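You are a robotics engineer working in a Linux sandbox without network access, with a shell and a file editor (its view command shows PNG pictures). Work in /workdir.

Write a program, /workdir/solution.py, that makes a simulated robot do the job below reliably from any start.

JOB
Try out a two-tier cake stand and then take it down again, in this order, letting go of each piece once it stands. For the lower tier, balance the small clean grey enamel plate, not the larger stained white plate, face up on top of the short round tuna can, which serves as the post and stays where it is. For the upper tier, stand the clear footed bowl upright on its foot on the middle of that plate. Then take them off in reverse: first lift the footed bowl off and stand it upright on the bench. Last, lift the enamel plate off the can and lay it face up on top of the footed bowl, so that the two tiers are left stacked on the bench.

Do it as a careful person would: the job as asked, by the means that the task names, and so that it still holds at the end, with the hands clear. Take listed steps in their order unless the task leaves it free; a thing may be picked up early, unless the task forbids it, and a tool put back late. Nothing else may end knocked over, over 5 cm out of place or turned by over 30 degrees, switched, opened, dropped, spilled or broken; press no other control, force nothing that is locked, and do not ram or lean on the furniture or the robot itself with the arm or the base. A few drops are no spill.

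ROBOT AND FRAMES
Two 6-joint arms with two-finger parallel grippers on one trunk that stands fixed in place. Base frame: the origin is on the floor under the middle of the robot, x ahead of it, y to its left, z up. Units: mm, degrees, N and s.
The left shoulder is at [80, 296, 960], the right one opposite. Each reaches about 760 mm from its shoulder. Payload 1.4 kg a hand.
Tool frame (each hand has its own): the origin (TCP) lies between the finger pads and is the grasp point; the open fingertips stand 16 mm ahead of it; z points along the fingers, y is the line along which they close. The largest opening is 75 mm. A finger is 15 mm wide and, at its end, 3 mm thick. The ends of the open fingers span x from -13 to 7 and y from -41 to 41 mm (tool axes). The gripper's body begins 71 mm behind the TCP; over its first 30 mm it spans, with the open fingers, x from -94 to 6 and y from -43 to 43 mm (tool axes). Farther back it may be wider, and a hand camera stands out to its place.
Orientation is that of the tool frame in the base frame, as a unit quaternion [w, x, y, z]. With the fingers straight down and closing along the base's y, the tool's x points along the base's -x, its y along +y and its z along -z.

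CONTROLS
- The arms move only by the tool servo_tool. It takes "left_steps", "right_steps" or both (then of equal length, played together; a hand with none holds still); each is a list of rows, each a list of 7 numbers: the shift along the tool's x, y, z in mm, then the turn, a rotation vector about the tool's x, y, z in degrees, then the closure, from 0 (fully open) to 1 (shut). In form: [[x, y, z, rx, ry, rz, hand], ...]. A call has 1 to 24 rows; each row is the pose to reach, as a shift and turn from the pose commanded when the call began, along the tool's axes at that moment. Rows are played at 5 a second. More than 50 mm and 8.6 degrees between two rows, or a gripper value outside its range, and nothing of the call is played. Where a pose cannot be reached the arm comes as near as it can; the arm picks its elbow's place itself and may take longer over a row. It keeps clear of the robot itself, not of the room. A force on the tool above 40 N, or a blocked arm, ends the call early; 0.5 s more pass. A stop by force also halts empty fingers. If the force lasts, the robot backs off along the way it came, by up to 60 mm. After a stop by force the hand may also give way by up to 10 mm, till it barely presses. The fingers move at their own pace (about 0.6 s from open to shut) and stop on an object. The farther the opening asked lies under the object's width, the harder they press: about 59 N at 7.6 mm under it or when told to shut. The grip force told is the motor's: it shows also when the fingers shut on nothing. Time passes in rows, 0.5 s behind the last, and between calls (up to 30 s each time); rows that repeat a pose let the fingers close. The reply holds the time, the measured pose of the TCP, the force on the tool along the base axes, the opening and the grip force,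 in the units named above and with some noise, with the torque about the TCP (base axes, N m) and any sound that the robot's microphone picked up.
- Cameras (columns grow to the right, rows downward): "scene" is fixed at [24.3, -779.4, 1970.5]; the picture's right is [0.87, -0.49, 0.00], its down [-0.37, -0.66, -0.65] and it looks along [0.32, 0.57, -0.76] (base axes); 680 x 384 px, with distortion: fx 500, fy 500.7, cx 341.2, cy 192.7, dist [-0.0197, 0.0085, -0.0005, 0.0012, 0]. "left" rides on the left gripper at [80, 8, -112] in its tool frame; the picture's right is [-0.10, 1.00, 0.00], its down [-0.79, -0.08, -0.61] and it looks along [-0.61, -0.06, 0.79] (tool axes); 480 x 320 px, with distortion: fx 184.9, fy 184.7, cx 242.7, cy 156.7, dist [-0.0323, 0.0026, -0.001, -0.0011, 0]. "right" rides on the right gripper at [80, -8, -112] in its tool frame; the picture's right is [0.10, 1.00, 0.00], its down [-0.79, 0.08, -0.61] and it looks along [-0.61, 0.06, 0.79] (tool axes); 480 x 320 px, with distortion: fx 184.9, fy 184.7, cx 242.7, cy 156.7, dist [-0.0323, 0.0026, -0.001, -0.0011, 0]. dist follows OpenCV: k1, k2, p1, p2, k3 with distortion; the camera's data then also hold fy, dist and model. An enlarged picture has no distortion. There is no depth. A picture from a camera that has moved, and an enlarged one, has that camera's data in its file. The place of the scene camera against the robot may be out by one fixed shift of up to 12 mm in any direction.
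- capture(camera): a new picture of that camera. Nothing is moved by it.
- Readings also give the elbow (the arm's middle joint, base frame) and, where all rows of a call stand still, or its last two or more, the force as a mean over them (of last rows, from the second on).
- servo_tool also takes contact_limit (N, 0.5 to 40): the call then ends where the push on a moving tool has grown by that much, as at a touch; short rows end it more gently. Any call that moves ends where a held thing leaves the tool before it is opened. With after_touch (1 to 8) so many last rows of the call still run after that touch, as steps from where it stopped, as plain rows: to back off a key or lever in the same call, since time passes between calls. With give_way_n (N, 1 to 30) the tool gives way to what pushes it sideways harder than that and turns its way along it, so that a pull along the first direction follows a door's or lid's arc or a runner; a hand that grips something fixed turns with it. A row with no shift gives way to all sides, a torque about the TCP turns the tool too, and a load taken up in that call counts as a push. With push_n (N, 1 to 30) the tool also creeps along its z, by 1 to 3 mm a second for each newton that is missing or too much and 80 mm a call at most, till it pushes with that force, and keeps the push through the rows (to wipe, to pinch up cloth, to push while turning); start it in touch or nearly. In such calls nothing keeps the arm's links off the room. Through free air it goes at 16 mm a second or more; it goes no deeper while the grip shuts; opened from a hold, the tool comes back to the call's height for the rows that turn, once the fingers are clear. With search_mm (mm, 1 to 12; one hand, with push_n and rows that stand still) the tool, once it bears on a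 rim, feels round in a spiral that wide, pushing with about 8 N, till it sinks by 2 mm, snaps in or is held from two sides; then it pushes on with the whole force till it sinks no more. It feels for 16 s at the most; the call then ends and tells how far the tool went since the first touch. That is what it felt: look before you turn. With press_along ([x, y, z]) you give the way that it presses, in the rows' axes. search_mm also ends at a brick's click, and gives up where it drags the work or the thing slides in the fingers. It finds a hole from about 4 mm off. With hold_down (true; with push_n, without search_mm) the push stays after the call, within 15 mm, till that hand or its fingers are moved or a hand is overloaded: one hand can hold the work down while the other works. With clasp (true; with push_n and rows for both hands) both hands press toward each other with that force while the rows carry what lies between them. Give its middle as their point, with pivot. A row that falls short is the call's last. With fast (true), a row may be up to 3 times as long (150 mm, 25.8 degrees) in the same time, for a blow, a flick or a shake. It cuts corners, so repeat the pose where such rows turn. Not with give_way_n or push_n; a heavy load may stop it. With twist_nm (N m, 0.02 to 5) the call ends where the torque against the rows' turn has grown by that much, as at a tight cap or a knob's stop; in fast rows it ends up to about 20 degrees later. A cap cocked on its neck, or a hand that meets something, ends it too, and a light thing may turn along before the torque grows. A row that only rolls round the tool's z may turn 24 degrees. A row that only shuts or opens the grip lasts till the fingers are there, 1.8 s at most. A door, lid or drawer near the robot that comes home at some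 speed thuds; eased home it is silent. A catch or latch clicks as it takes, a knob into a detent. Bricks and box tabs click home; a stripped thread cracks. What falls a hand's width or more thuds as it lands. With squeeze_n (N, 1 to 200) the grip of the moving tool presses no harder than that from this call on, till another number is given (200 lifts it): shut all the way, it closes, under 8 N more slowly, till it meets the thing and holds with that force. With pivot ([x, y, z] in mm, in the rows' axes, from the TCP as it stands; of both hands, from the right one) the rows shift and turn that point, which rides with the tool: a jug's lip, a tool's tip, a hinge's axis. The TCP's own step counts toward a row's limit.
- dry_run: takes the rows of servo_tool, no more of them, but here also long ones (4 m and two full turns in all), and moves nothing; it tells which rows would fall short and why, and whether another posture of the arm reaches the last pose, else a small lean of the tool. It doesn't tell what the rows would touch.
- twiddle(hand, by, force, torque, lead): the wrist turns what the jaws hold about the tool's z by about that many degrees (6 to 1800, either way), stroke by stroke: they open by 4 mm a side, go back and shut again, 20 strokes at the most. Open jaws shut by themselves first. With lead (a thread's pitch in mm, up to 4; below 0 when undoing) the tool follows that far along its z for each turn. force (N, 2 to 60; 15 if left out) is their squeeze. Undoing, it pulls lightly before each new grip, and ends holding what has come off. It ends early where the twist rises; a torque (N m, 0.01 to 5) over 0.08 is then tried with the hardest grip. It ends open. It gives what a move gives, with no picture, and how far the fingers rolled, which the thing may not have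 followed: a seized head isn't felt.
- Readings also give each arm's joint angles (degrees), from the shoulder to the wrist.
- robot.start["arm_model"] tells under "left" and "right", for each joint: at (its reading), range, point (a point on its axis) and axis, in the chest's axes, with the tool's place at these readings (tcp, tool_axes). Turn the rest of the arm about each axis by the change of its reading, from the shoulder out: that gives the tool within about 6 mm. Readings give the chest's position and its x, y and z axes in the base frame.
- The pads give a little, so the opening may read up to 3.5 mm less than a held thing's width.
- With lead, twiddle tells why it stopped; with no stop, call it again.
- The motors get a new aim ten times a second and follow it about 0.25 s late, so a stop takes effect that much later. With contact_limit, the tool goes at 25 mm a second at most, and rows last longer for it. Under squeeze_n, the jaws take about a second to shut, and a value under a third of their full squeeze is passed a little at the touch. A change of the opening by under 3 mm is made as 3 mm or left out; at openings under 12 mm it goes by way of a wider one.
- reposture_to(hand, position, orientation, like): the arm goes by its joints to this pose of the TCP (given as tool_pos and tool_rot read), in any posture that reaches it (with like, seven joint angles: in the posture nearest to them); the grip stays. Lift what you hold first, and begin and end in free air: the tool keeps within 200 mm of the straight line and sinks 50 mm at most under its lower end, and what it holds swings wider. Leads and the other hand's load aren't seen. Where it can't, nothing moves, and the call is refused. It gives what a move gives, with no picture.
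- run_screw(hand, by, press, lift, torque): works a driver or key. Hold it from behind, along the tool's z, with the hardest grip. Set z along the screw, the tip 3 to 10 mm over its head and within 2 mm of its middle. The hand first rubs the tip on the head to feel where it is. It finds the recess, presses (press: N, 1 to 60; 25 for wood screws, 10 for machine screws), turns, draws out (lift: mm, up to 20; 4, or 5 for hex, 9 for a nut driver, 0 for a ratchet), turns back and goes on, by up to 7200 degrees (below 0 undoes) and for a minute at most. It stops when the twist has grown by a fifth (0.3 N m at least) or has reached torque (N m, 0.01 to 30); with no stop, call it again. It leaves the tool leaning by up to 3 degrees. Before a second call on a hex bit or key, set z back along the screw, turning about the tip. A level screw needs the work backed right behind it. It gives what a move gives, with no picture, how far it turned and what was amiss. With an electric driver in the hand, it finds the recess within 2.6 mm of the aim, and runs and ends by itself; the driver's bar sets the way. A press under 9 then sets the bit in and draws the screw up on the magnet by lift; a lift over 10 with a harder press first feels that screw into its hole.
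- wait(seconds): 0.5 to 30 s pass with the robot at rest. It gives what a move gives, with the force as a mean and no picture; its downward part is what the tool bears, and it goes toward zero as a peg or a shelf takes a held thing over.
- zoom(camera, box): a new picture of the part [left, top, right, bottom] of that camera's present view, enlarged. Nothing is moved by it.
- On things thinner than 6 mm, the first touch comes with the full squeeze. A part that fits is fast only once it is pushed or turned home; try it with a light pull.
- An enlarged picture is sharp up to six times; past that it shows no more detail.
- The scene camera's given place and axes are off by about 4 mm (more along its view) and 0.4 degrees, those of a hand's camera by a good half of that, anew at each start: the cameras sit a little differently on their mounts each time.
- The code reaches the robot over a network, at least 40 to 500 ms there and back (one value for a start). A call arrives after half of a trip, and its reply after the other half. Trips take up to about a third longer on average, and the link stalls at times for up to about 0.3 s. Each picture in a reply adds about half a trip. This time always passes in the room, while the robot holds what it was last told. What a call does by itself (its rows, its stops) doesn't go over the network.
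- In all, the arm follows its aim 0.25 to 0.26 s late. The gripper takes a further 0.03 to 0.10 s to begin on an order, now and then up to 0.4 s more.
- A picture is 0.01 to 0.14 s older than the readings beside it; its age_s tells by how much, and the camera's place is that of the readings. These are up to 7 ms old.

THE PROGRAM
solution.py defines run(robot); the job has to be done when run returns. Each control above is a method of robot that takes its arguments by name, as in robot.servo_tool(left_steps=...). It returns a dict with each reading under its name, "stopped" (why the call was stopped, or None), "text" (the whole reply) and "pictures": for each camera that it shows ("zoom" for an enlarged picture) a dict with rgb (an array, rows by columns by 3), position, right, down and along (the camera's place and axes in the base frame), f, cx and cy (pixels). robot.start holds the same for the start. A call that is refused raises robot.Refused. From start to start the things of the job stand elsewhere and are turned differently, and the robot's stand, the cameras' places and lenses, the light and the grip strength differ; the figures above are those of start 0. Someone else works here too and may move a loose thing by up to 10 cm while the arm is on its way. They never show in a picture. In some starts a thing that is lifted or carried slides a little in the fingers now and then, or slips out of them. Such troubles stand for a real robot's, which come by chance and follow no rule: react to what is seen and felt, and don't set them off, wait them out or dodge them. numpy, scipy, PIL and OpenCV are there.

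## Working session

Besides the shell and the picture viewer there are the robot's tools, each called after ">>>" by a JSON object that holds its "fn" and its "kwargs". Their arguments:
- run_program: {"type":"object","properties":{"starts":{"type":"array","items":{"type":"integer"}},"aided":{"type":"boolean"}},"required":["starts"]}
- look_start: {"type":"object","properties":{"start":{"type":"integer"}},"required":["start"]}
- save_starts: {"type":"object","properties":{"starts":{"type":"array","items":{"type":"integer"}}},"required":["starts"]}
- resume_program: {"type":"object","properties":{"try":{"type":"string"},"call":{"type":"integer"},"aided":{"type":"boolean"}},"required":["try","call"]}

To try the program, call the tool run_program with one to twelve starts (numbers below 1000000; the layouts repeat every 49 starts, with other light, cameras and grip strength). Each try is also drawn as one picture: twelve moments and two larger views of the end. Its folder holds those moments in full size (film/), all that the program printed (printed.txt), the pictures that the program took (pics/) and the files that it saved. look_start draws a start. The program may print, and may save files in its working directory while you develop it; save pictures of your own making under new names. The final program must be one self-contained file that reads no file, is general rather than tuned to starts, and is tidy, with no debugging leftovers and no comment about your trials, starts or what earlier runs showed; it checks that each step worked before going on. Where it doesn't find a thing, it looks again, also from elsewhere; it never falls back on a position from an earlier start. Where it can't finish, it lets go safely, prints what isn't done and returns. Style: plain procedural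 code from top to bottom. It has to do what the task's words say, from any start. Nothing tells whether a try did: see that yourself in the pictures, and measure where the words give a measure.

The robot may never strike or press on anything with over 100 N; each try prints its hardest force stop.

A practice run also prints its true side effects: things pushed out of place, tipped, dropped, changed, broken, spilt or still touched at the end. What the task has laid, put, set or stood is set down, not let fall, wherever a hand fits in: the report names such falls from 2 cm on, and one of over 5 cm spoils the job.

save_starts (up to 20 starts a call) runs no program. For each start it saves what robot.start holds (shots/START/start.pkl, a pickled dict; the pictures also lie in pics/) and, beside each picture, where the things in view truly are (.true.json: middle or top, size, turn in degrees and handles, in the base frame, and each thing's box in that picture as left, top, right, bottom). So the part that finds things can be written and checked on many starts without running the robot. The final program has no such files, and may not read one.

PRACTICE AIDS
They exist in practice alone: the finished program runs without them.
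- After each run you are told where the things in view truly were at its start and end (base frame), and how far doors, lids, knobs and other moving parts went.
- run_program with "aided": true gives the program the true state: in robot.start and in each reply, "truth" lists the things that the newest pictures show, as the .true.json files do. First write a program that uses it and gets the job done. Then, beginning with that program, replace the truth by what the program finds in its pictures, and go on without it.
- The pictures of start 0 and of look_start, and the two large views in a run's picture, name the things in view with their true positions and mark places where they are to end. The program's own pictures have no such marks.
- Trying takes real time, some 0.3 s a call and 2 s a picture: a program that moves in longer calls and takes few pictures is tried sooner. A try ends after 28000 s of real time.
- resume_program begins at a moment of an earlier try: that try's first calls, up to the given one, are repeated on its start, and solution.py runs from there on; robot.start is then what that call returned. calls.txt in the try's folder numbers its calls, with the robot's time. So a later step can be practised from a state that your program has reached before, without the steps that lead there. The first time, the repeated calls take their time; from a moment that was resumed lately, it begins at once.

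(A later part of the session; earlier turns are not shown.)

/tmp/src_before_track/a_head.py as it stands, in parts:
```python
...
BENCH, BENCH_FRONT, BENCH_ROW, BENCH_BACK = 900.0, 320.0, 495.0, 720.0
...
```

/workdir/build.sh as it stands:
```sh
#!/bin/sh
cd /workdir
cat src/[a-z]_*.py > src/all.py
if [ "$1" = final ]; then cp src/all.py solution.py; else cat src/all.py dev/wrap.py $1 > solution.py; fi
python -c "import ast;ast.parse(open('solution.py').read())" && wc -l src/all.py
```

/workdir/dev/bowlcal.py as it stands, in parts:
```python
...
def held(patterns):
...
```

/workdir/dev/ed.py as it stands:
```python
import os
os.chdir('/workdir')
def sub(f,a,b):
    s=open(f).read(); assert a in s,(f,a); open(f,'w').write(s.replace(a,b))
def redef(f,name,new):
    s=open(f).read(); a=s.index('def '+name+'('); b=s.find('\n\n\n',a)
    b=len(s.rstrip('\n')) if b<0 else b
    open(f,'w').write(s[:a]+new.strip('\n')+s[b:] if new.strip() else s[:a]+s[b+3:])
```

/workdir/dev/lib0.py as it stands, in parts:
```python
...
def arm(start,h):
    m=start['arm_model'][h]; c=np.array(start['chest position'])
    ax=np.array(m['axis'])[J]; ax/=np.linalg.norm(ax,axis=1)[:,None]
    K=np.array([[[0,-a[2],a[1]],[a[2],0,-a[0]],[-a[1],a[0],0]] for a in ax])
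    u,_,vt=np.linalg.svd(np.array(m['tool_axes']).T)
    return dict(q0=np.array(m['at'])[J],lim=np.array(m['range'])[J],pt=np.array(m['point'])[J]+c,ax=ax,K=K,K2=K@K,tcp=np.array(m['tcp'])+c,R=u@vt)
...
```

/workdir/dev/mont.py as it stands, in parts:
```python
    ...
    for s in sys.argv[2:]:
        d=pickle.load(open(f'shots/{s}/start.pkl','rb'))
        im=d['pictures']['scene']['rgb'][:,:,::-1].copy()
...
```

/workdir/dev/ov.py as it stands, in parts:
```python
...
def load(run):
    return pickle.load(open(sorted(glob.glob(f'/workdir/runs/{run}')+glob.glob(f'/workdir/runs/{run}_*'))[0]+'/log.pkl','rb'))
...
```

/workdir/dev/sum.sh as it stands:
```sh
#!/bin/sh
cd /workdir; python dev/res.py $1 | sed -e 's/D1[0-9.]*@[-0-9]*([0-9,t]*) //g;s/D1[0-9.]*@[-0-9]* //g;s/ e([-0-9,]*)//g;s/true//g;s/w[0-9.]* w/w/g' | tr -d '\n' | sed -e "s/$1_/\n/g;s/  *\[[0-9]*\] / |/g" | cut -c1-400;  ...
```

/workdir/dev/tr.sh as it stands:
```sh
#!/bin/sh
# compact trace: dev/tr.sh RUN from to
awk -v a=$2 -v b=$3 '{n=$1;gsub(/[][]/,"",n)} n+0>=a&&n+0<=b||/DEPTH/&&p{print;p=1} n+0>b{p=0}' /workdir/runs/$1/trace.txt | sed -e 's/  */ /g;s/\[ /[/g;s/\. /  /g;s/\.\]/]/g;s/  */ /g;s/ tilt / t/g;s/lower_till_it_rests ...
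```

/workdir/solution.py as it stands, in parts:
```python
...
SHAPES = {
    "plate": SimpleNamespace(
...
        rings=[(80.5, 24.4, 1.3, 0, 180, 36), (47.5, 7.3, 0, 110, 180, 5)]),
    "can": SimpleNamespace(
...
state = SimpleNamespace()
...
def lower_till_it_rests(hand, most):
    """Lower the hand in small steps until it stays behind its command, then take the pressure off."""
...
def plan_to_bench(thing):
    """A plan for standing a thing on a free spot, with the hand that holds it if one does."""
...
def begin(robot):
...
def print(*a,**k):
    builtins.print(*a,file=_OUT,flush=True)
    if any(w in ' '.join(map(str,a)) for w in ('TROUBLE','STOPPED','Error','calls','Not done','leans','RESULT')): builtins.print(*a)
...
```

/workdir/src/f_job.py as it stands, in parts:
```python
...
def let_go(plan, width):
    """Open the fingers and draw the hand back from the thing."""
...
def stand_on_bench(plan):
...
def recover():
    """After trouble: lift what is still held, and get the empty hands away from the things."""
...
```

```bash
cd /workdir && dev/sum.sh 052; python dev/again.py v 052 | sed -e 's/[0-9]*:[-0-9]*([-0-9]*)\///g;s/,[-0-9]*\//,/g;s/ t0//g' | cut -c1-400; grep -h DEPTH runs/052_start*/trace.txt | awk '{printf "%.1f@%.0f ",$2,$3}'; echo; dev/tr.sh 052_start74 160 200; dev/tr.sh 052_start78 60 100
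```

```text
start65 |plate l-1/22 w4.2 (-0,-2,38)t0 |bowl r-1/30 w6.9 (1,1,15)t1 (0,2,15)t1 |bowl r-1/30 w6.1 bench t2 |plate r-1/22 w3.6 (-2,0,125)t3
start74 |plate l-1/22 w3.2 (-1,4,38)t0 |bowl r-1/30 w5.9 (1,-1,15)t2 (2,2,15)t2 |bowl r-1/30 w6.2 bench t2 |plate r-1/22 w3.8 ![175]watch w3.5 (-3,-2,124)t6
start76 |plate l-1/22 w3.5 (1,-1,38)t0 |bowl r-1/30 w6.0 (0,-0,15)t2 (2,2,15)t2 |bowl r-1/26 w6.0 bench t0 |plate r-1/22 w4.0 (-2,1,125)t4
start78 |plate l-1/22 w3.9 (4,1,38)t0 |bowl r-1/30 ![77]sight |bowl r-1/30 w7.0 (1,0,15)t0 (-1,-0,15)t0 |bowl r-1/30 w7.3 bench t1 |plate r-1/22 w3.9 (-2,0,126)t3
start79 |plate l-1/22 w3.6 (3,1,38)t0 |bowl r-1/40 w6.3 (1,0,15)t2 (3,1,15)t2 |bowl r-1/40 w6.3 bench t1 |plate r1/22 w4.2 (-2,2,125)t4
start80 |plate l-1/22 w3.8 (4,2,38)t0 |bowl r-1/30 w6.4 (-0,-0,15)t2 (-0,2,15)t2 |bowl r-1/30 w4.9 bench t3 |plate r-1/22 w3.8 (-3,2,124)t5
start81 |plate r-1/22 w3.4 (-3,-6,38)t0 |bowl r-1/50 w4.2 (2,2,15)t5 (3,5,15)t5 |bowl r-1/50 w5.5 bench t2 |plate r-1/22 w3.6 (-2,0,126)t3
start83 |plate l1/22 w3.2 (-0,-0,38)t0 |bowl r-1/40 w6.0 (1,0,15)t0 (1,0,15)t0 |bowl r-1/40 w5.5 bench t0 |plate r1/22 w3.5 (-2,0,126)t3

052_start65 0,0 | 0,0 | 0,0 | 5,-2 | 0,0 | 0,0 | 0,0 | 4,-3 | -4,2 | -4,2 | -4,2 | 0,0 | -3,2 | -3,2 | -3,2 | 4,-1 | 3,-1 | 3,-1
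052_start74 0,0 | 0,0 | 0,0 | 4,-3 | -1,-2 | -0,-3 | -0,-3 | 5,-4 | 1,-4 | 1,-4 | 1,-4 | 5,-6 t1 | 5,-6 | 4,-8
052_start76 0,0 | 0,0 | 0,0 | 0,0 | 3,-2 | 0,0 | 0,0 | 0,0 | 6,-2 | -5,2 | -5,2 | -5,2 | -5,2 | 0,0 | -4,3 | -3,3 | -3,3 | 3,-1 | 3,0 | 3,0
052_start78 0,0 | 0,0 | 0,0 | 6,-2 | -3,2 | -3,2 | -3,2 | 3,-2 t1 | -3,2 | -3,2 | -3,2 | 3,-2 | -1,0 | -1,0 | -1,0 | 7,-4 | 7,-5 | 6,-5
052_start79 0,0 | 0,0 | 0,0 | 0,0 | 4,-2 | 1,-1 | 1,-1 | 1,-1 | 4,-1 | 0,-2 | 0,-2 | 0,-2 | 5,-4 | 5,-4 | 5,-3
052_start80 0,0 | 0,0 | 0,0 | 0,0 | 5,-2 | 0,0 | 0,0 | 0,0 | 5,-2 | -3,1 | -3,1 | -3,1 | 0,-2 | -6,2 | -6,2 | -6,2 | -1,-1 | -1,-2 | -2,-2
052_start81 0,0 | 0,0 | 0,0 | 3,-0 | -7,2 | -7,2 | -7,2 | -2,2 | -5,4 | -5,4 | -5,4 | -3,4 | -4,4 | -4,4 | -4,4 | -1,4 | -1,3 | -1,3
052_start83 0,0 | 0,0 | 0,0 | 4,-2 | 1,-1 | 1,-1 | 1,-1 | 2,-3 | -1,-2 | -1,-2 | -1,-2 | 3,-3 | -1,-2 | -1,-2 | -1,-2 | 4,-4 t1 | 3,-3 | 4,-2
140 lat err [1.1 5.  6.6] lat true [2.4 5.  7. ] ray err [1.  3.6 5.7] ray true [1.7 4.  6.2] tilt [0. 0. 1. 1.]
145.5@10 143.8@19 140.6@1 145.7@13 143.0@5 141.6@14 146.2@-4 142.1@10 146.2@19 142.9@1 146.3@19 145.9@10 143.2@19 139.0@1 145.3@13 142.8@5 143.2@14 147.4@-4 143.0@10 144.8@19 146.1@1 146.1@-1 147.3@-5 144.3@4 142.8@-14 147.4@-4 145.5@0 144.0@9 138.7@-9 147.0@3 
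[160] look_again 0.80 lean 1.0 h 941
[165] take w 3.8
[168] carry w 3.8 bearing 5
[170] plan_watch left bearing -105 slope 29 dist 360
[174] sight left bowl [551 -255.2 900 ] lean 3.8 h 911| 0.50 | bowl c[572 -272 978] t0 z900.0
[175] TROUBLE in plate_on_bowl/watch : the plate is not to be seen over the bowl
[185] locate bowl [569 -276.8 900 ] h899 0.41 b.20 | bowl c[572 -272 978] t0 z900.0
[186] take w 3.8
[188] carry w 3.5 bearing 5
[190] plan_watch left bearing -90 slope 29 dist 500
[194] sight left bowl [550.3 -254.2 900 ] lean 3.7 h 911| 0.50 | bowl c[572 -272 978] t0 z900.0
[195] watch [-10.2 -10.7 187.4] t5.0 p.78 b.51 | TRUE [-10 -8 192] t5 err [-0 -3 -4] bowlyaw 107
[197] watch [-9.9 -4.8 173.1] t17.8 p.66 b.53 | TRUE [-9 -0 178] t17 err [-1 -4 -5] bowlyaw 107
[200] watch [-12 -0.1 143.6] t17.8 p.76 b.52 | TRUE [-12 4 148] t18 err [0 -4 -5] bowlyaw 107
[60] watch [3 0.9 38.3] t0.9 p.75 c.60 | TRUE [4 1 38] t0 err [-1 0 0]
[66] locate bowl [491 -216.1 900 ] h902 0.44 b.44 | bowl c[501 -226 978] t0 z900.0
[69] locate plate [505.2 -17.2 938 ] h940 0.77 p.77 | plate c[522 1 951] t0 z938.0
[69] plan_move bowl right side -1 slope 30 bearing 20.0 merit 1.21
[77] TROUBLE in bowl_on_plate/take/sight : the bowl is not where it was
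[81] locate bowl [524.9 -267.7 900 ] h901 0.46 b.46 | bowl c[531 -279 978] t0 z900.0
[83] locate plate [506.2 6.8 938 ] h939 0.73 p.73 | plate c[522 1 951] t0 z938.0
[83] plan_move bowl right side -1 slope 30 bearing 15.0 merit 1.19
[87] sight right bowl [526.6 -288.6 900 ] lean 2.8 h 901| 0.48 | bowl c[531 -279 978] t0 z900.0
[90] look_again 0.53 lean 3.1 h 902
[95] take w 7.0
[98] carry w 7.0 bearing 15
```

```bash
cd /workdir && python - <<'E'
exec(open('dev/ed.py').read())
redef('src/f_job.py','finish','''
def finish():
    """Set down whatever is still held, on a free spot or else right where it is, and take both hands away."""
    for attempt in range(4):
        with suppress(Trouble):
            recover()
            if not state.held:
                return
            if attempt < 2:
                stand_on_bench(plan_to_bench(state.held.thing))
            else:
                lower_till_it_rests(state.held.hand, 300)
                let_go(state.held, SHAPES[state.held.thing].opening)
''')
E
./build.sh final; awk 'length>120' solution.py; python - <<'E'
import ast,re,collections
s=open('/workdir/solution.py').read();t=ast.parse(s)
names=[n.name for n in t.body if isinstance(n,(ast.FunctionDef,ast.ClassDef))]
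for n in t.body:
    if isinstance(n,ast.Assign):
        names+=[x.id for tg in n.targets for x in ast.walk(tg) if isinstance(x,ast.Name)]
    if isinstance(n,(ast.Import,ast.ImportFrom)): names+=[a.asname or a.name for a in n.names]
loads=collections.Counter(x.id for x in ast.walk(t) if isinstance(x,ast.Name) and isinstance(x.ctx,ast.Load))
print('unused globals',[n for n in names if not loads[n]])
for f in [n for n in ast.walk(t) if isinstance(n,ast.FunctionDef)]:
    st={x.id for x in ast.walk(f) if isinstance(x,ast.Name) and isinstance(x.ctx,ast.Store)}|{a.arg for a in f.args.args}
    ld={x.id for x in ast.walk(f) if isinstance(x,ast.Name) and isinstance(x.ctx,ast.Load)}
    if st-ld-{'_'}: print(f.name,st-ld-{'_'})
print(re.findall(r'truth|open\(|pickle|TODO|debug',s))
E
sed -n 1,66p solution.py
```

```text
1239 src/all.py
unused globals ['run']
[]
"""Build a two-tier cake stand from a can, a plate and a footed bowl, then restack it the other way up.

Every thing is a body of revolution. Its pose (middle of its base, axis) is found by fitting its
outline to the edges in a hand camera's picture. A hand grasps by its own camera, and sets down
while the other hand's camera watches both the held thing and its support. Units: mm, degrees.
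"""
from contextlib import suppress
from itertools import product
from types import SimpleNamespace

import cv2
import numpy as np
from numpy.lib.stride_tricks import sliding_window_view
from scipy.spatial.transform import Rotation

UP = np.array([0.0, 0.0, 1.0])
BENCH, BENCH_FRONT, BENCH_ROW, BENCH_BACK = 900.0, 320.0, 495.0, 720.0
SIDE = {"left": 1, "right": -1}
OTHER = {"left": "right", "right": "left"}

WRIST = np.array([-44.0, 0.0, -166.3])
TOOL_AT_REST = np.array([[0.0, 0.0, 1.0], [0.0, 1.0, 0.0], [-1.0, 0.0, 0.0]])
UPPER_ARM, FOREARM, FOREARM_BEND, WRIST_LINK = 264.0, 252.2, np.radians(13.76), 74.0
JOINT_LOW = np.radians([-140, -86, -80, -87, -80, -116])
JOINT_HIGH = np.radians([140, 116, 83, 87, 80, 116])
# Balls that cover the hand: x, y, z in the tool frame, and radius.
HAND_BALLS = np.array([[-3, 0, 0, 18], [-15, 0, -28, 27], [-35, 0, -58, 40], [-44, 0, -98, 55],
                       [-44, 0, -135, 48], [-44, 0, -166, 48], [35, 0, -118, 16], [80, 0, -116, 24]], float)
BALL_RADII = np.r_[HAND_BALLS[:, 3], 45, 38, 38, 38, 45]

# sure: the share of the outline that has to lie on edges. side: of the bench, where a search begins (1 is left).
# rings: radius, height, roundness (below 0: the inner edge), arc seen (degrees from the viewer), points a side.
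# flanks: straight parts of the wall, as radius and height at both ends.
# slopes: of the fingers in a grip, each with its cost; flat fingers on a curved wall tend to squeeze it out.
SHAPES = {
    "plate": SimpleNamespace(
        radius=83, height=26, sure=0.5, side=1, slopes={22: 0}, opening=24, flanks=[],
        rings=[(80.5, 24.4, 1.3, 0, 180, 36), (47.5, 7.3, 0, 110, 180, 5)]),
    "can": SimpleNamespace(
        radius=42.5, height=38, sure=0.5, side=0, flanks=[(42.3, 3, 42.3, 35)],
        rings=[(41.7, 37.2, 0.9, 70, 180, 18), (41.9, 37.9, -0.9, 0, 70, 9), (41.7, 32.8, 0, 0, 75, 9),
               (42.3, 6.5, 0, 0, 75, 9), (41.6, 1, 1, 0, 75, 7), (38.9, 35.4, 0, 110, 180, 7)]),
    "bowl": SimpleNamespace(
        radius=89, height=157, sure=0.37, side=-1, slopes={50: 0, 40: 0.15, 30: 0.35, 26: 0.6, 22: 0.9},
        opening=45, flanks=[(77.9, 77.2, 87.2, 153.5)],
        rings=[(87.3, 157, 0, 0, 180, 20), (64.3, 79.3, 13, 0, 70, 16), (23.6, 61.6, 0, 0, 180, 12),
               (38.4, -2.1, 15.4, 70, 165, 14), (53, 3.3, 1, 0, 85, 16)]),
}
# Height of a thing's base over the base of its support.
SEAT = {("plate", "can"): 38.0, ("bowl", "plate"): 14.0, ("plate", "bowl"): 122.0}
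EDGE_DIRECTIONS, PIXELS_PER_MM = 12, 1.7
NEARLY_SHUT, HOVER = 0.92, 40.0
DIP, PLATE_TOP, FLAT = 18.0, 25.0, 360 / 14
BEARINGS = np.arange(-110, 111, 5.0)
# Where the left camera looks over the bench from (the right one opposite): place, bearing and slope of the fingers.
VIEWPOINTS = [([150, 230, 1190], -5, 53), ([220, 360, 1210], -20, 56), ([220, 150, 1210], 10, 56)]

state = SimpleNamespace()


class Trouble(Exception):
    """A step did not work out and has to be begun again."""


# ---------------------------------------------------------------- geometry and kinematics
```

```bash
cd /workdir && python - <<'E'
import pickle,numpy as np
P=[pickle.load(open(f'shots/{s}/start.pkl','rb')) for s in range(60)]
c=np.array([p['chest position'] for p in P]);print(c.min(0),c.max(0), np.abs(np.array([p['chest axes'] for p in P])-np.eye(3)).max())
exec(open('dev/ed.py').read())
sub('src/a_head.py','''UP = np.array([0.0, 0.0, 1.0])
BENCH,''','''UP = np.array([0.0, 0.0, 1.0])
# The height of the bench, and x of its front edge, of the strip that the hands work in and of the clutter behind.
BENCH,''')
sub('src/a_head.py','''WRIST = np''','''# The arm: the wrist's place in the tool frame, the lengths of the links and the ranges of the joints that are used.
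WRIST = np''')
sub('src/a_head.py','''DIP, PLATE_TOP, FLAT = 18.0''','''# The plate's tilt on its way into the bowl, the height of its rim, and the angle of a flat in the bowl's mouth.
DIP, PLATE_TOP, FLAT = 18.0''')
sub('src/a_head.py','''state = SimpleNamespace()''','''# The robot, its latest readings and commands, and what is known of the things; filled by begin().
state = SimpleNamespace()''')
E
./build.sh final; awk 'length>120' solution.py; md5sum solution.py; cp solution.py /tmp/final_v1.py
```

```text
[-2.000e-01 -3.000e-01  9.597e+02] [2.000e-01 2.000e-01 9.603e+02] 0.0
1243 src/all.py
9aad99ca35c7bb592dc1640a148d2a04  solution.py
```

>>> {"fn": "run_program", "kwargs": {"starts": [134,135,136,137,138,139,140,141,142,143,144,145]}}

```text
start 134: the program ran to its end; ended at 438 s after 285 calls; force stops 0; side effects: none; picture: runs/053_start134/film.png
truly, at the start (base frame, mm): enamel plate middle [519.0, 311.0, 913.0], turned 148.0 degrees; can of tuna middle [479.0, 101.0, 919.0], turned -157.0 degrees; footed trifle bowl middle [549.0, -110.0, 978.0], turned -79.0 degrees; tiled bench top [810.0, 170.0, 900.0], turned -90.0 degrees; cutlery drawer middle [636.0, -155.0, 746.0], slid to 0.1 (shut 0.0, open 380.0); towel drawer middle [636.0, 495.0, 746.0], slid to 0.0 (shut 0.0, open 380.0)
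truly, at the end (base frame, mm): enamel plate middle [495.0, 330.0, 1037.0], turned 178.0 degrees; can of tuna middle [479.0, 101.0, 919.0], turned -157.0 degrees; footed trifle bowl middle [496.0, 331.0, 978.0], turned -53.0 degrees; tiled bench top [810.0, 170.0, 900.0], turned -90.0 degrees
truly, parts that move: cutlery drawer slides from 0 (shut) to 380 (open) mm: 0.1 at the start, 0.1 to 0.1 on the way, 0.1 at the end; towel drawer slides from 0 (shut) to 380 (open) mm: 0 at the start, 0 to 0 on the way, 0 at the end; toaster browning dial turns from 0 (shut) to 250 (open) degrees: 100 at the start, 100 to 100 on the way, 100 at the end

start 135: the program ran to its end; ended at 429 s after 269 calls; force stops 0; side effects: none; picture: runs/053_start135/film.png
truly, at the start (base frame, mm): enamel plate middle [477.0, 137.0, 913.0], turned 127.0 degrees; can of tuna middle [435.0, -80.0, 919.0], turned 92.0 degrees; footed trifle bowl middle [486.0, -275.0, 978.0], turned -72.0 degrees; tiled bench top [760.0, 20.0, 900.0], turned -90.0 degrees; towel drawer middle [586.0, 345.0, 746.0], slid to 0.0 (shut 0.0, open 380.0); cutlery drawer middle [586.0, -305.0, 746.0], slid to 0.1 (shut 0.0, open 380.0); mug middle [700.0, 320.0, 947.0], turned -120.0 degrees; mug middle [710.0, -280.0, 947.0], turned 110.0 degrees
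truly, at the end (base frame, mm): enamel plate middle [486.0, -299.0, 1037.0], turned 93.0 degrees; can of tuna middle [435.0, -80.0, 919.0], turned 92.0 degrees; footed trifle bowl middle [487.0, -299.0, 978.0], turned -77.0 degrees; tiled bench top [760.0, 20.0, 900.0], turned -90.0 degrees
truly, parts that move: towel drawer slides from 0 (shut) to 380 (open) mm: 0 at the start, 0 to 0 on the way, 0 at the end; cutlery drawer slides from 0 (shut) to 380 (open) mm: 0.1 at the start, 0.1 to 0.1 on the way, 0.1 at the end

start 136: the program ran to its end; ended at 484 s after 284 calls; force stops 0; side effects: none; picture: runs/053_start136/film.png
truly, at the start (base frame, mm): enamel plate middle [441.0, 168.0, 913.0], turned 93.0 degrees; can of tuna middle [533.0, -103.0, 919.0], turned -119.0 degrees; footed trifle bowl middle [498.0, -293.0, 978.0], turned 71.0 degrees; tiled bench top [760.0, 20.0, 900.0], turned -90.0 degrees; towel drawer middle [586.0, 345.0, 746.0], slid to 0.0 (shut 0.0, open 380.0); cutlery drawer middle [586.0, -305.0, 746.0], slid to 0.1 (shut 0.0, open 380.0); mug middle [700.0, 320.0, 947.0], turned -120.0 degrees; mug middle [710.0, -280.0, 947.0], turned 110.0 degrees
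truly, at the end (base frame, mm): enamel plate middle [524.0, -289.0, 1037.0], turned 70.0 degrees; can of tuna middle [533.0, -103.0, 919.0], turned -119.0 degrees; footed trifle bowl middle [526.0, -290.0, 978.0], turned 27.0 degrees; tiled bench top [760.0, 20.0, 900.0], turned -90.0 degrees
truly, parts that move: towel drawer slides from 0 (shut) to 380 (open) mm: 0 at the start, 0 to 0 on the way, 0 at the end; cutlery drawer slides from 0 (shut) to 380 (open) mm: 0.1 at the start, 0.1 to 0.1 on the way, 0.1 at the end; kitchen scale tare button slides from 0 (shut) to 2 (open) mm: -0 at the start, -0 to -0 on the way, -0 at the end; kettle lid turns from 0 (shut) to 82 (open) degrees: -0 at the start, -0 to -0 on the way, -0 at the end

start 137: the program ran to its end; ended at 416 s after 271 calls; force stops 0; side effects: none; picture: runs/053_start137/film.png
truly, at the start (base frame, mm): enamel plate middle [479.0, 211.0, 913.0], turned 91.0 degrees; can of tuna middle [446.0, -69.0, 919.0], turned -63.0 degrees; footed trifle bowl middle [459.0, -292.0, 978.0], turned 117.0 degrees; tiled bench top [760.0, 20.0, 900.0], turned -90.0 degrees; towel drawer middle [586.0, 345.0, 746.0], slid to 0.0 (shut 0.0, open 380.0); mug middle [700.0, 320.0, 947.0], turned -120.0 degrees
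truly, at the end (base frame, mm): enamel plate middle [462.0, -274.0, 1037.0], turned 64.0 degrees; can of tuna middle [446.0, -69.0, 919.0], turned -63.0 degrees; footed trifle bowl middle [463.0, -274.0, 978.0], turned 123.0 degrees; tiled bench top [760.0, 20.0, 900.0], turned -90.0 degrees
truly, parts that move: towel drawer slides from 0 (shut) to 380 (open) mm: 0 at the start, 0 to 0 on the way, 0 at the end; toaster browning dial turns from 0 (shut) to 250 (open) degrees: 100 at the start, 100 to 100 on the way, 100 at the end; cutlery drawer slides from 0 (shut) to 380 (open) mm: 0.1 at the start, 0.1 to 0.1 on the way, 0.1 at the end

start 138: the program ran to its end; ended at 504 s after 285 calls; force stops 0; side effects: none; picture: runs/053_start138/film.png
truly, at the start (base frame, mm): enamel plate middle [465.0, 167.0, 913.0], turned -116.0 degrees; can of tuna middle [545.0, -84.0, 919.0], turned 146.0 degrees; footed trifle bowl middle [435.0, -262.0, 978.0], turned 87.0 degrees; tiled bench top [760.0, 20.0, 900.0], turned -90.0 degrees; towel drawer middle [586.0, 345.0, 746.0], slid to 0.0 (shut 0.0, open 380.0); cutlery drawer middle [586.0, -305.0, 746.0], slid to 0.1 (shut 0.0, open 380.0); mug middle [700.0, 320.0, 947.0], turned -120.0 degrees; mug middle [710.0, -280.0, 947.0], turned 110.0 degrees
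truly, at the end (base frame, mm): enamel plate middle [477.0, -267.0, 1036.0], turned -111.0 degrees; can of tuna middle [545.0, -84.0, 919.0], turned 146.0 degrees; footed trifle bowl middle [479.0, -268.0, 978.0], turned 76.0 degrees; tiled bench top [760.0, 20.0, 900.0], turned -90.0 degrees
truly, parts that move: towel drawer slides from 0 (shut) to 380 (open) mm: 0 at the start, 0 to 0 on the way, 0 at the end; cutlery drawer slides from 0 (shut) to 380 (open) mm: 0.1 at the start, 0.1 to 0.1 on the way, 0.1 at the end; kitchen scale tare button slides from 0 (shut) to 2 (open) mm: -0 at the start, -0 to -0 on the way, -0 at the end
Looking again, because the bowl is not where it was

start 139: the program ran to its end; ended at 467 s after 277 calls; force stops 0; side effects: none; picture: runs/053_start139/film.png
truly, at the start (base frame, mm): enamel plate middle [533.0, 288.0, 913.0], turned -176.0 degrees; can of tuna middle [470.0, -46.0, 919.0], turned -27.0 degrees; footed trifle bowl middle [471.0, -239.0, 978.0], turned -97.0 degrees; tiled bench top [760.0, 20.0, 900.0], turned -90.0 degrees; towel drawer middle [586.0, 345.0, 746.0], slid to 0.0 (shut 0.0, open 380.0); cutlery drawer middle [586.0, -305.0, 746.0], slid to 0.1 (shut 0.0, open 380.0); mug middle [700.0, 320.0, 947.0], turned -120.0 degrees; mug middle [710.0, -280.0, 947.0], turned 110.0 degrees
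truly, at the end (base frame, mm): enamel plate middle [492.0, -262.0, 1037.0], turned 126.0 degrees; can of tuna middle [470.0, -46.0, 919.0], turned -27.0 degrees; footed trifle bowl middle [493.0, -261.0, 978.0], turned -112.0 degrees; tiled bench top [760.0, 20.0, 900.0], turned -90.0 degrees
truly, parts that move: towel drawer slides from 0 (shut) to 380 (open) mm: 0 at the start, 0 to 0 on the way, 0 at the end; cutlery drawer slides from 0 (shut) to 380 (open) mm: 0.1 at the start, 0.1 to 0.1 on the way, 0.1 at the end; toaster browning dial turns from 0 (shut) to 250 (open) degrees: 100 at the start, 100 to 100 on the way, 100 at the end

start 140: the program ran to its end; ended at 565 s after 344 calls; force stops 0; side effects: none; picture: runs/053_start140/film.png
truly, at the start (base frame, mm): enamel plate middle [486.0, 283.0, 913.0], turned -128.0 degrees; can of tuna middle [483.0, 70.0, 919.0], turned 75.0 degrees; footed trifle bowl middle [517.0, -116.0, 978.0], turned -8.0 degrees; tiled bench top [760.0, 70.0, 900.0], turned -90.0 degrees; cutlery drawer middle [586.0, -255.0, 746.0], slid to 0.1 (shut 0.0, open 380.0); towel drawer middle [586.0, 395.0, 746.0], slid to 0.0 (shut 0.0, open 380.0); mug middle [700.0, 370.0, 947.0], turned -120.0 degrees; mug middle [710.0, -230.0, 947.0], turned 110.0 degrees; cereal bowl middle [720.0, 150.0, 934.0], turned -90.0 degrees
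truly, at the end (base frame, mm): enamel plate middle [498.0, 295.0, 1038.0], turned -107.0 degrees; can of tuna middle [483.0, 70.0, 919.0], turned 75.0 degrees; footed trifle bowl middle [499.0, 295.0, 978.0], turned 31.0 degrees; tiled bench top [760.0, 70.0, 900.0], turned -90.0 degrees
truly, parts that move: cutlery drawer slides from 0 (shut) to 380 (open) mm: 0.1 at the start, 0.1 to 0.1 on the way, 0.1 at the end; towel drawer slides from 0 (shut) to 380 (open) mm: 0 at the start, 0 to 0 on the way, 0 at the end; toaster browning dial turns from 0 (shut) to 250 (open) degrees: 100 at the start, 100 to 100 on the way, 100 at the end; kitchen scale tare button slides from 0 (shut) to 2 (open) mm: -0 at the start, -0 to -0 on the way, -0 at the end; kettle lid turns from 0 (shut) to 82 (open) degrees: -0 at the start, -0 to -0 on the way, -0 at the end
Looking again, because the bowl does not stand well on the plate

start 141: the program ran to its end; ended at 447 s after 272 calls; force stops 0; side effects: none; picture: runs/053_start141/film.png
truly, at the start (base frame, mm): enamel plate middle [517.0, 196.0, 913.0], turned -70.0 degrees; can of tuna middle [465.0, 5.0, 919.0], turned 114.0 degrees; footed trifle bowl middle [480.0, -321.0, 978.0], turned 164.0 degrees; tiled bench top [760.0, 20.0, 900.0], turned -90.0 degrees; towel drawer middle [586.0, 345.0, 746.0], slid to 0.0 (shut 0.0, open 380.0); mug middle [700.0, 320.0, 947.0], turned -120.0 degrees
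truly, at the end (base frame, mm): enamel plate middle [490.0, -207.0, 1037.0], turned -96.0 degrees; can of tuna middle [465.0, 5.0, 919.0], turned 114.0 degrees; footed trifle bowl middle [491.0, -207.0, 978.0], turned 168.0 degrees; tiled bench top [760.0, 20.0, 900.0], turned -90.0 degrees
truly, parts that move: towel drawer slides from 0 (shut) to 380 (open) mm: 0 at the start, 0 to 0 on the way, 0 at the end; toaster browning dial turns from 0 (shut) to 250 (open) degrees: 100 at the start, 100 to 100 on the way, 100 at the end; cutlery drawer slides from 0 (shut) to 380 (open) mm: 0.1 at the start, 0.1 to 0.1 on the way, 0.1 at the end; kitchen scale tare button slides from 0 (shut) to 2 (open) mm: -0 at the start, -0 to -0 on the way, -0 at the end

start 142: the program ran to its end; ended at 462 s after 294 calls; force stops 0; side effects: none; picture: runs/053_start142/film.png
truly, at the start (base frame, mm): enamel plate middle [423.0, 188.0, 913.0], turned 158.0 degrees; can of tuna middle [481.0, 0.0, 919.0], turned -98.0 degrees; footed trifle bowl middle [446.0, -200.0, 978.0], turned 47.0 degrees; tiled bench top [710.0, 70.0, 900.0], turned -90.0 degrees; mug middle [650.0, 370.0, 947.0], turned -120.0 degrees; towel drawer middle [536.0, 395.0, 746.0], slid to 0.0 (shut 0.0, open 380.0); cereal bowl middle [670.0, 150.0, 934.0], turned -90.0 degrees
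truly, at the end (base frame, mm): enamel plate middle [478.0, -194.0, 1037.0], turned 170.0 degrees; can of tuna middle [481.0, 0.0, 919.0], turned -98.0 degrees; footed trifle bowl middle [479.0, -194.0, 978.0], turned 8.0 degrees; tiled bench top [710.0, 70.0, 900.0], turned -90.0 degrees
truly, parts that move: towel drawer slides from 0 (shut) to 380 (open) mm: 0 at the start, 0 to 0 on the way, 0 at the end; cutlery drawer slides from 0 (shut) to 380 (open) mm: 0.1 at the start, 0.1 to 0.1 on the way, 0.1 at the end; kitchen scale tare button slides from 0 (shut) to 2 (open) mm: -0 at the start, -0 to -0 on the way, -0 at the end; kettle lid turns from 0 (shut) to 82 (open) degrees: -0 at the start, -0 to -0 on the way, -0 at the end

start 143: the program ran to its end; ended at 428 s after 277 calls; force stops 0; side effects: none; picture: runs/053_start143/film.png
truly, at the start (base frame, mm): enamel plate middle [468.0, 190.0, 913.0], turned 6.0 degrees; can of tuna middle [493.0, -14.0, 919.0], turned -7.0 degrees; footed trifle bowl middle [503.0, -220.0, 978.0], turned 75.0 degrees; tiled bench top [760.0, 20.0, 900.0], turned -90.0 degrees; towel drawer middle [586.0, 345.0, 746.0], slid to 0.0 (shut 0.0, open 380.0); cutlery drawer middle [586.0, -305.0, 746.0], slid to 0.1 (shut 0.0, open 380.0); mug middle [700.0, 320.0, 947.0], turned -120.0 degrees; mug middle [710.0, -280.0, 947.0], turned 110.0 degrees
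truly, at the end (base frame, mm): enamel plate middle [487.0, -238.0, 1037.0], turned -6.0 degrees; can of tuna middle [493.0, -14.0, 919.0], turned -7.0 degrees; footed trifle bowl middle [488.0, -237.0, 978.0], turned 70.0 degrees; tiled bench top [760.0, 20.0, 900.0], turned -90.0 degrees
truly, parts that move: towel drawer slides from 0 (shut) to 380 (open) mm: 0 at the start, 0 to 0 on the way, 0 at the end; cutlery drawer slides from 0 (shut) to 380 (open) mm: 0.1 at the start, 0.1 to 0.1 on the way, 0.1 at the end; kitchen scale tare button slides from 0 (shut) to 2 (open) mm: -0 at the start, -0 to -0 on the way, -0 at the end; kettle lid turns from 0 (shut) to 82 (open) degrees: -0 at the start, -0 to -0 on the way, -0 at the end

start 144: the program ran to its end; ended at 620 s after 382 calls; force stops 0; side effects: none; picture: runs/053_start144/film.png
truly, at the start (base frame, mm): enamel plate middle [511.0, 247.0, 913.0], turned 14.0 degrees; can of tuna middle [572.0, 74.0, 919.0], turned 147.0 degrees; footed trifle bowl middle [524.0, -251.0, 978.0], turned -74.0 degrees; tiled bench top [760.0, 20.0, 900.0], turned -90.0 degrees; towel drawer middle [586.0, 345.0, 746.0], slid to 0.0 (shut 0.0, open 380.0); cutlery drawer middle [586.0, -305.0, 746.0], slid to 0.1 (shut 0.0, open 380.0); mug middle [700.0, 320.0, 947.0], turned -120.0 degrees; mug middle [710.0, -280.0, 947.0], turned 110.0 degrees
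truly, at the end (base frame, mm): enamel plate middle [501.0, 261.0, 1037.0], turned 2.0 degrees; can of tuna middle [572.0, 74.0, 919.0], turned 147.0 degrees; footed trifle bowl middle [503.0, 261.0, 978.0], turned -46.0 degrees; tiled bench top [760.0, 20.0, 900.0], turned -90.0 degrees
truly, parts that move: towel drawer slides from 0 (shut) to 380 (open) mm: 0 at the start, 0 to 0 on the way, 0 at the end; cutlery drawer slides from 0 (shut) to 380 (open) mm: 0.1 at the start, 0.1 to 0.1 on the way, 0.1 at the end; toaster browning dial turns from 0 (shut) to 250 (open) degrees: 100 at the start, 100 to 100 on the way, 100 at the end; kitchen scale tare button slides from 0 (shut) to 2 (open) mm: -0 at the start, -0 to -0 on the way, -0 at the end; kettle lid turns from 0 (shut) to 82 (open) degrees: -0 at the start, -0 to -0 on the way, -0 at the end; toaster cancel button slides from 0 (shut) to 2 (open) mm: -0 at the start, -0 to -0 on the way, -0 at the end; toaster lever slides from 0 (shut) to 76 (open) mm: -0 at the start, -0 to -0 on the way, -0 at the end
Looking again, because the bowl has to change hands on its way to the plate

start 145: the program ran to its end; ended at 730 s after 336 calls; force stops 0; side effects: none; picture: runs/053_start145/film.png
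truly, at the start (base frame, mm): enamel plate middle [463.0, 290.0, 913.0], turned -111.0 degrees; can of tuna middle [572.0, 111.0, 919.0], turned -59.0 degrees; footed trifle bowl middle [494.0, -169.0, 978.0], turned -60.0 degrees; tiled bench top [760.0, 120.0, 900.0], turned -90.0 degrees; cutlery drawer middle [586.0, -205.0, 746.0], slid to 0.1 (shut 0.0, open 380.0); towel drawer middle [586.0, 445.0, 746.0], slid to 0.0 (shut 0.0, open 380.0); mug middle [710.0, -180.0, 947.0], turned 110.0 degrees; mug middle [700.0, 420.0, 947.0], turned -120.0 degrees; cereal bowl middle [720.0, 200.0, 934.0], turned -90.0 degrees
truly, at the end (base frame, mm): enamel plate middle [508.0, 289.0, 1038.0], turned -122.0 degrees; can of tuna middle [572.0, 111.0, 919.0], turned -59.0 degrees; footed trifle bowl middle [509.0, 289.0, 978.0], turned -61.0 degrees; tiled bench top [760.0, 120.0, 900.0], turned -90.0 degrees
truly, parts that move: cutlery drawer slides from 0 (shut) to 380 (open) mm: 0.1 at the start, 0.1 to 0.1 on the way, 0.1 at the end; towel drawer slides from 0 (shut) to 380 (open) mm: 0 at the start, 0 to 0 on the way, 0 at the end; kitchen scale tare button slides from 0 (shut) to 2 (open) mm: -0 at the start, -0 to -0 on the way, -0 at the end; kettle lid turns from 0 (shut) to 82 (open) degrees: -0 at the start, -0 to -0 on the way, -0 at the end; toaster browning dial turns from 0 (shut) to 250 (open) degrees: 100 at the start, 100 to 100 on the way, 100 at the end; toaster cancel button slides from 0 (shut) to 2 (open) mm: -0 at the start, -0 to -0 on the way, -0 at the end; toaster lever slides from 0 (shut) to 76 (open) mm: -0 at the start, -0 to -0 on the way, -0 at the end
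Looking again, because the bowl is not where it was
Looking again, because the bowl has to change hands on its way to the plate
```

```bash
cd /workdir && ls runs/053_start134/pics | head -8; cat > dev/stages.py <<'E'
# pictures taken right after each release (zoom after three moves, then parking and a new survey) and the last one
import sys,glob,re,cv2,numpy as np
rows=[]
for d in sorted(sum([glob.glob(f'/workdir/runs/{p}') for p in sys.argv[1:]],[])):
    C=[l.split()[-1] for l in open(d+'/calls.txt') if l.strip() and l.split()[0].isdigit()]
    s=''.join({'servo_tool':'s','zoom':'z','capture':'c'}.get(c,'?') for c in C)
    P=sorted([f for f in glob.glob(d+'/pics/*.png') if not f.split('/')[-1].startswith('000')],key=lambda f:int(f.split('/')[-1].split('_')[0]))
    idx=[i for i,c in enumerate(s) if c in 'zc']; assert len(idx)==len(P),(d,len(idx),len(P))
    hits=[m.start()+4 for m in re.finditer(r'(?=zsssz(s{2,6}c))',s)]+[idx[-1]]
    ims=[cv2.resize(cv2.imread(P[idx.index(h)]),(270,180),interpolation=cv2.INTER_AREA) for h in hits]
    for im,h in zip(ims,hits): cv2.putText(im,'%s #%d'%(d.split('start')[-1],h+1),(3,14),0,.5,(0,255,0),1)
    rows+=ims
while len(rows)%6: rows.append(0*rows[0])
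cv2.imwrite('/workdir/view/z.png',np.vstack([np.hstack(rows[i:i+6]) for i in range(0,len(rows),6)]))
E
python dev/stages.py '053_*'
```

```text
000_left.json
000_left.png
000_right.json
000_right.png
000_scene.json
000_scene.png
007_left.json
007_left.png
```

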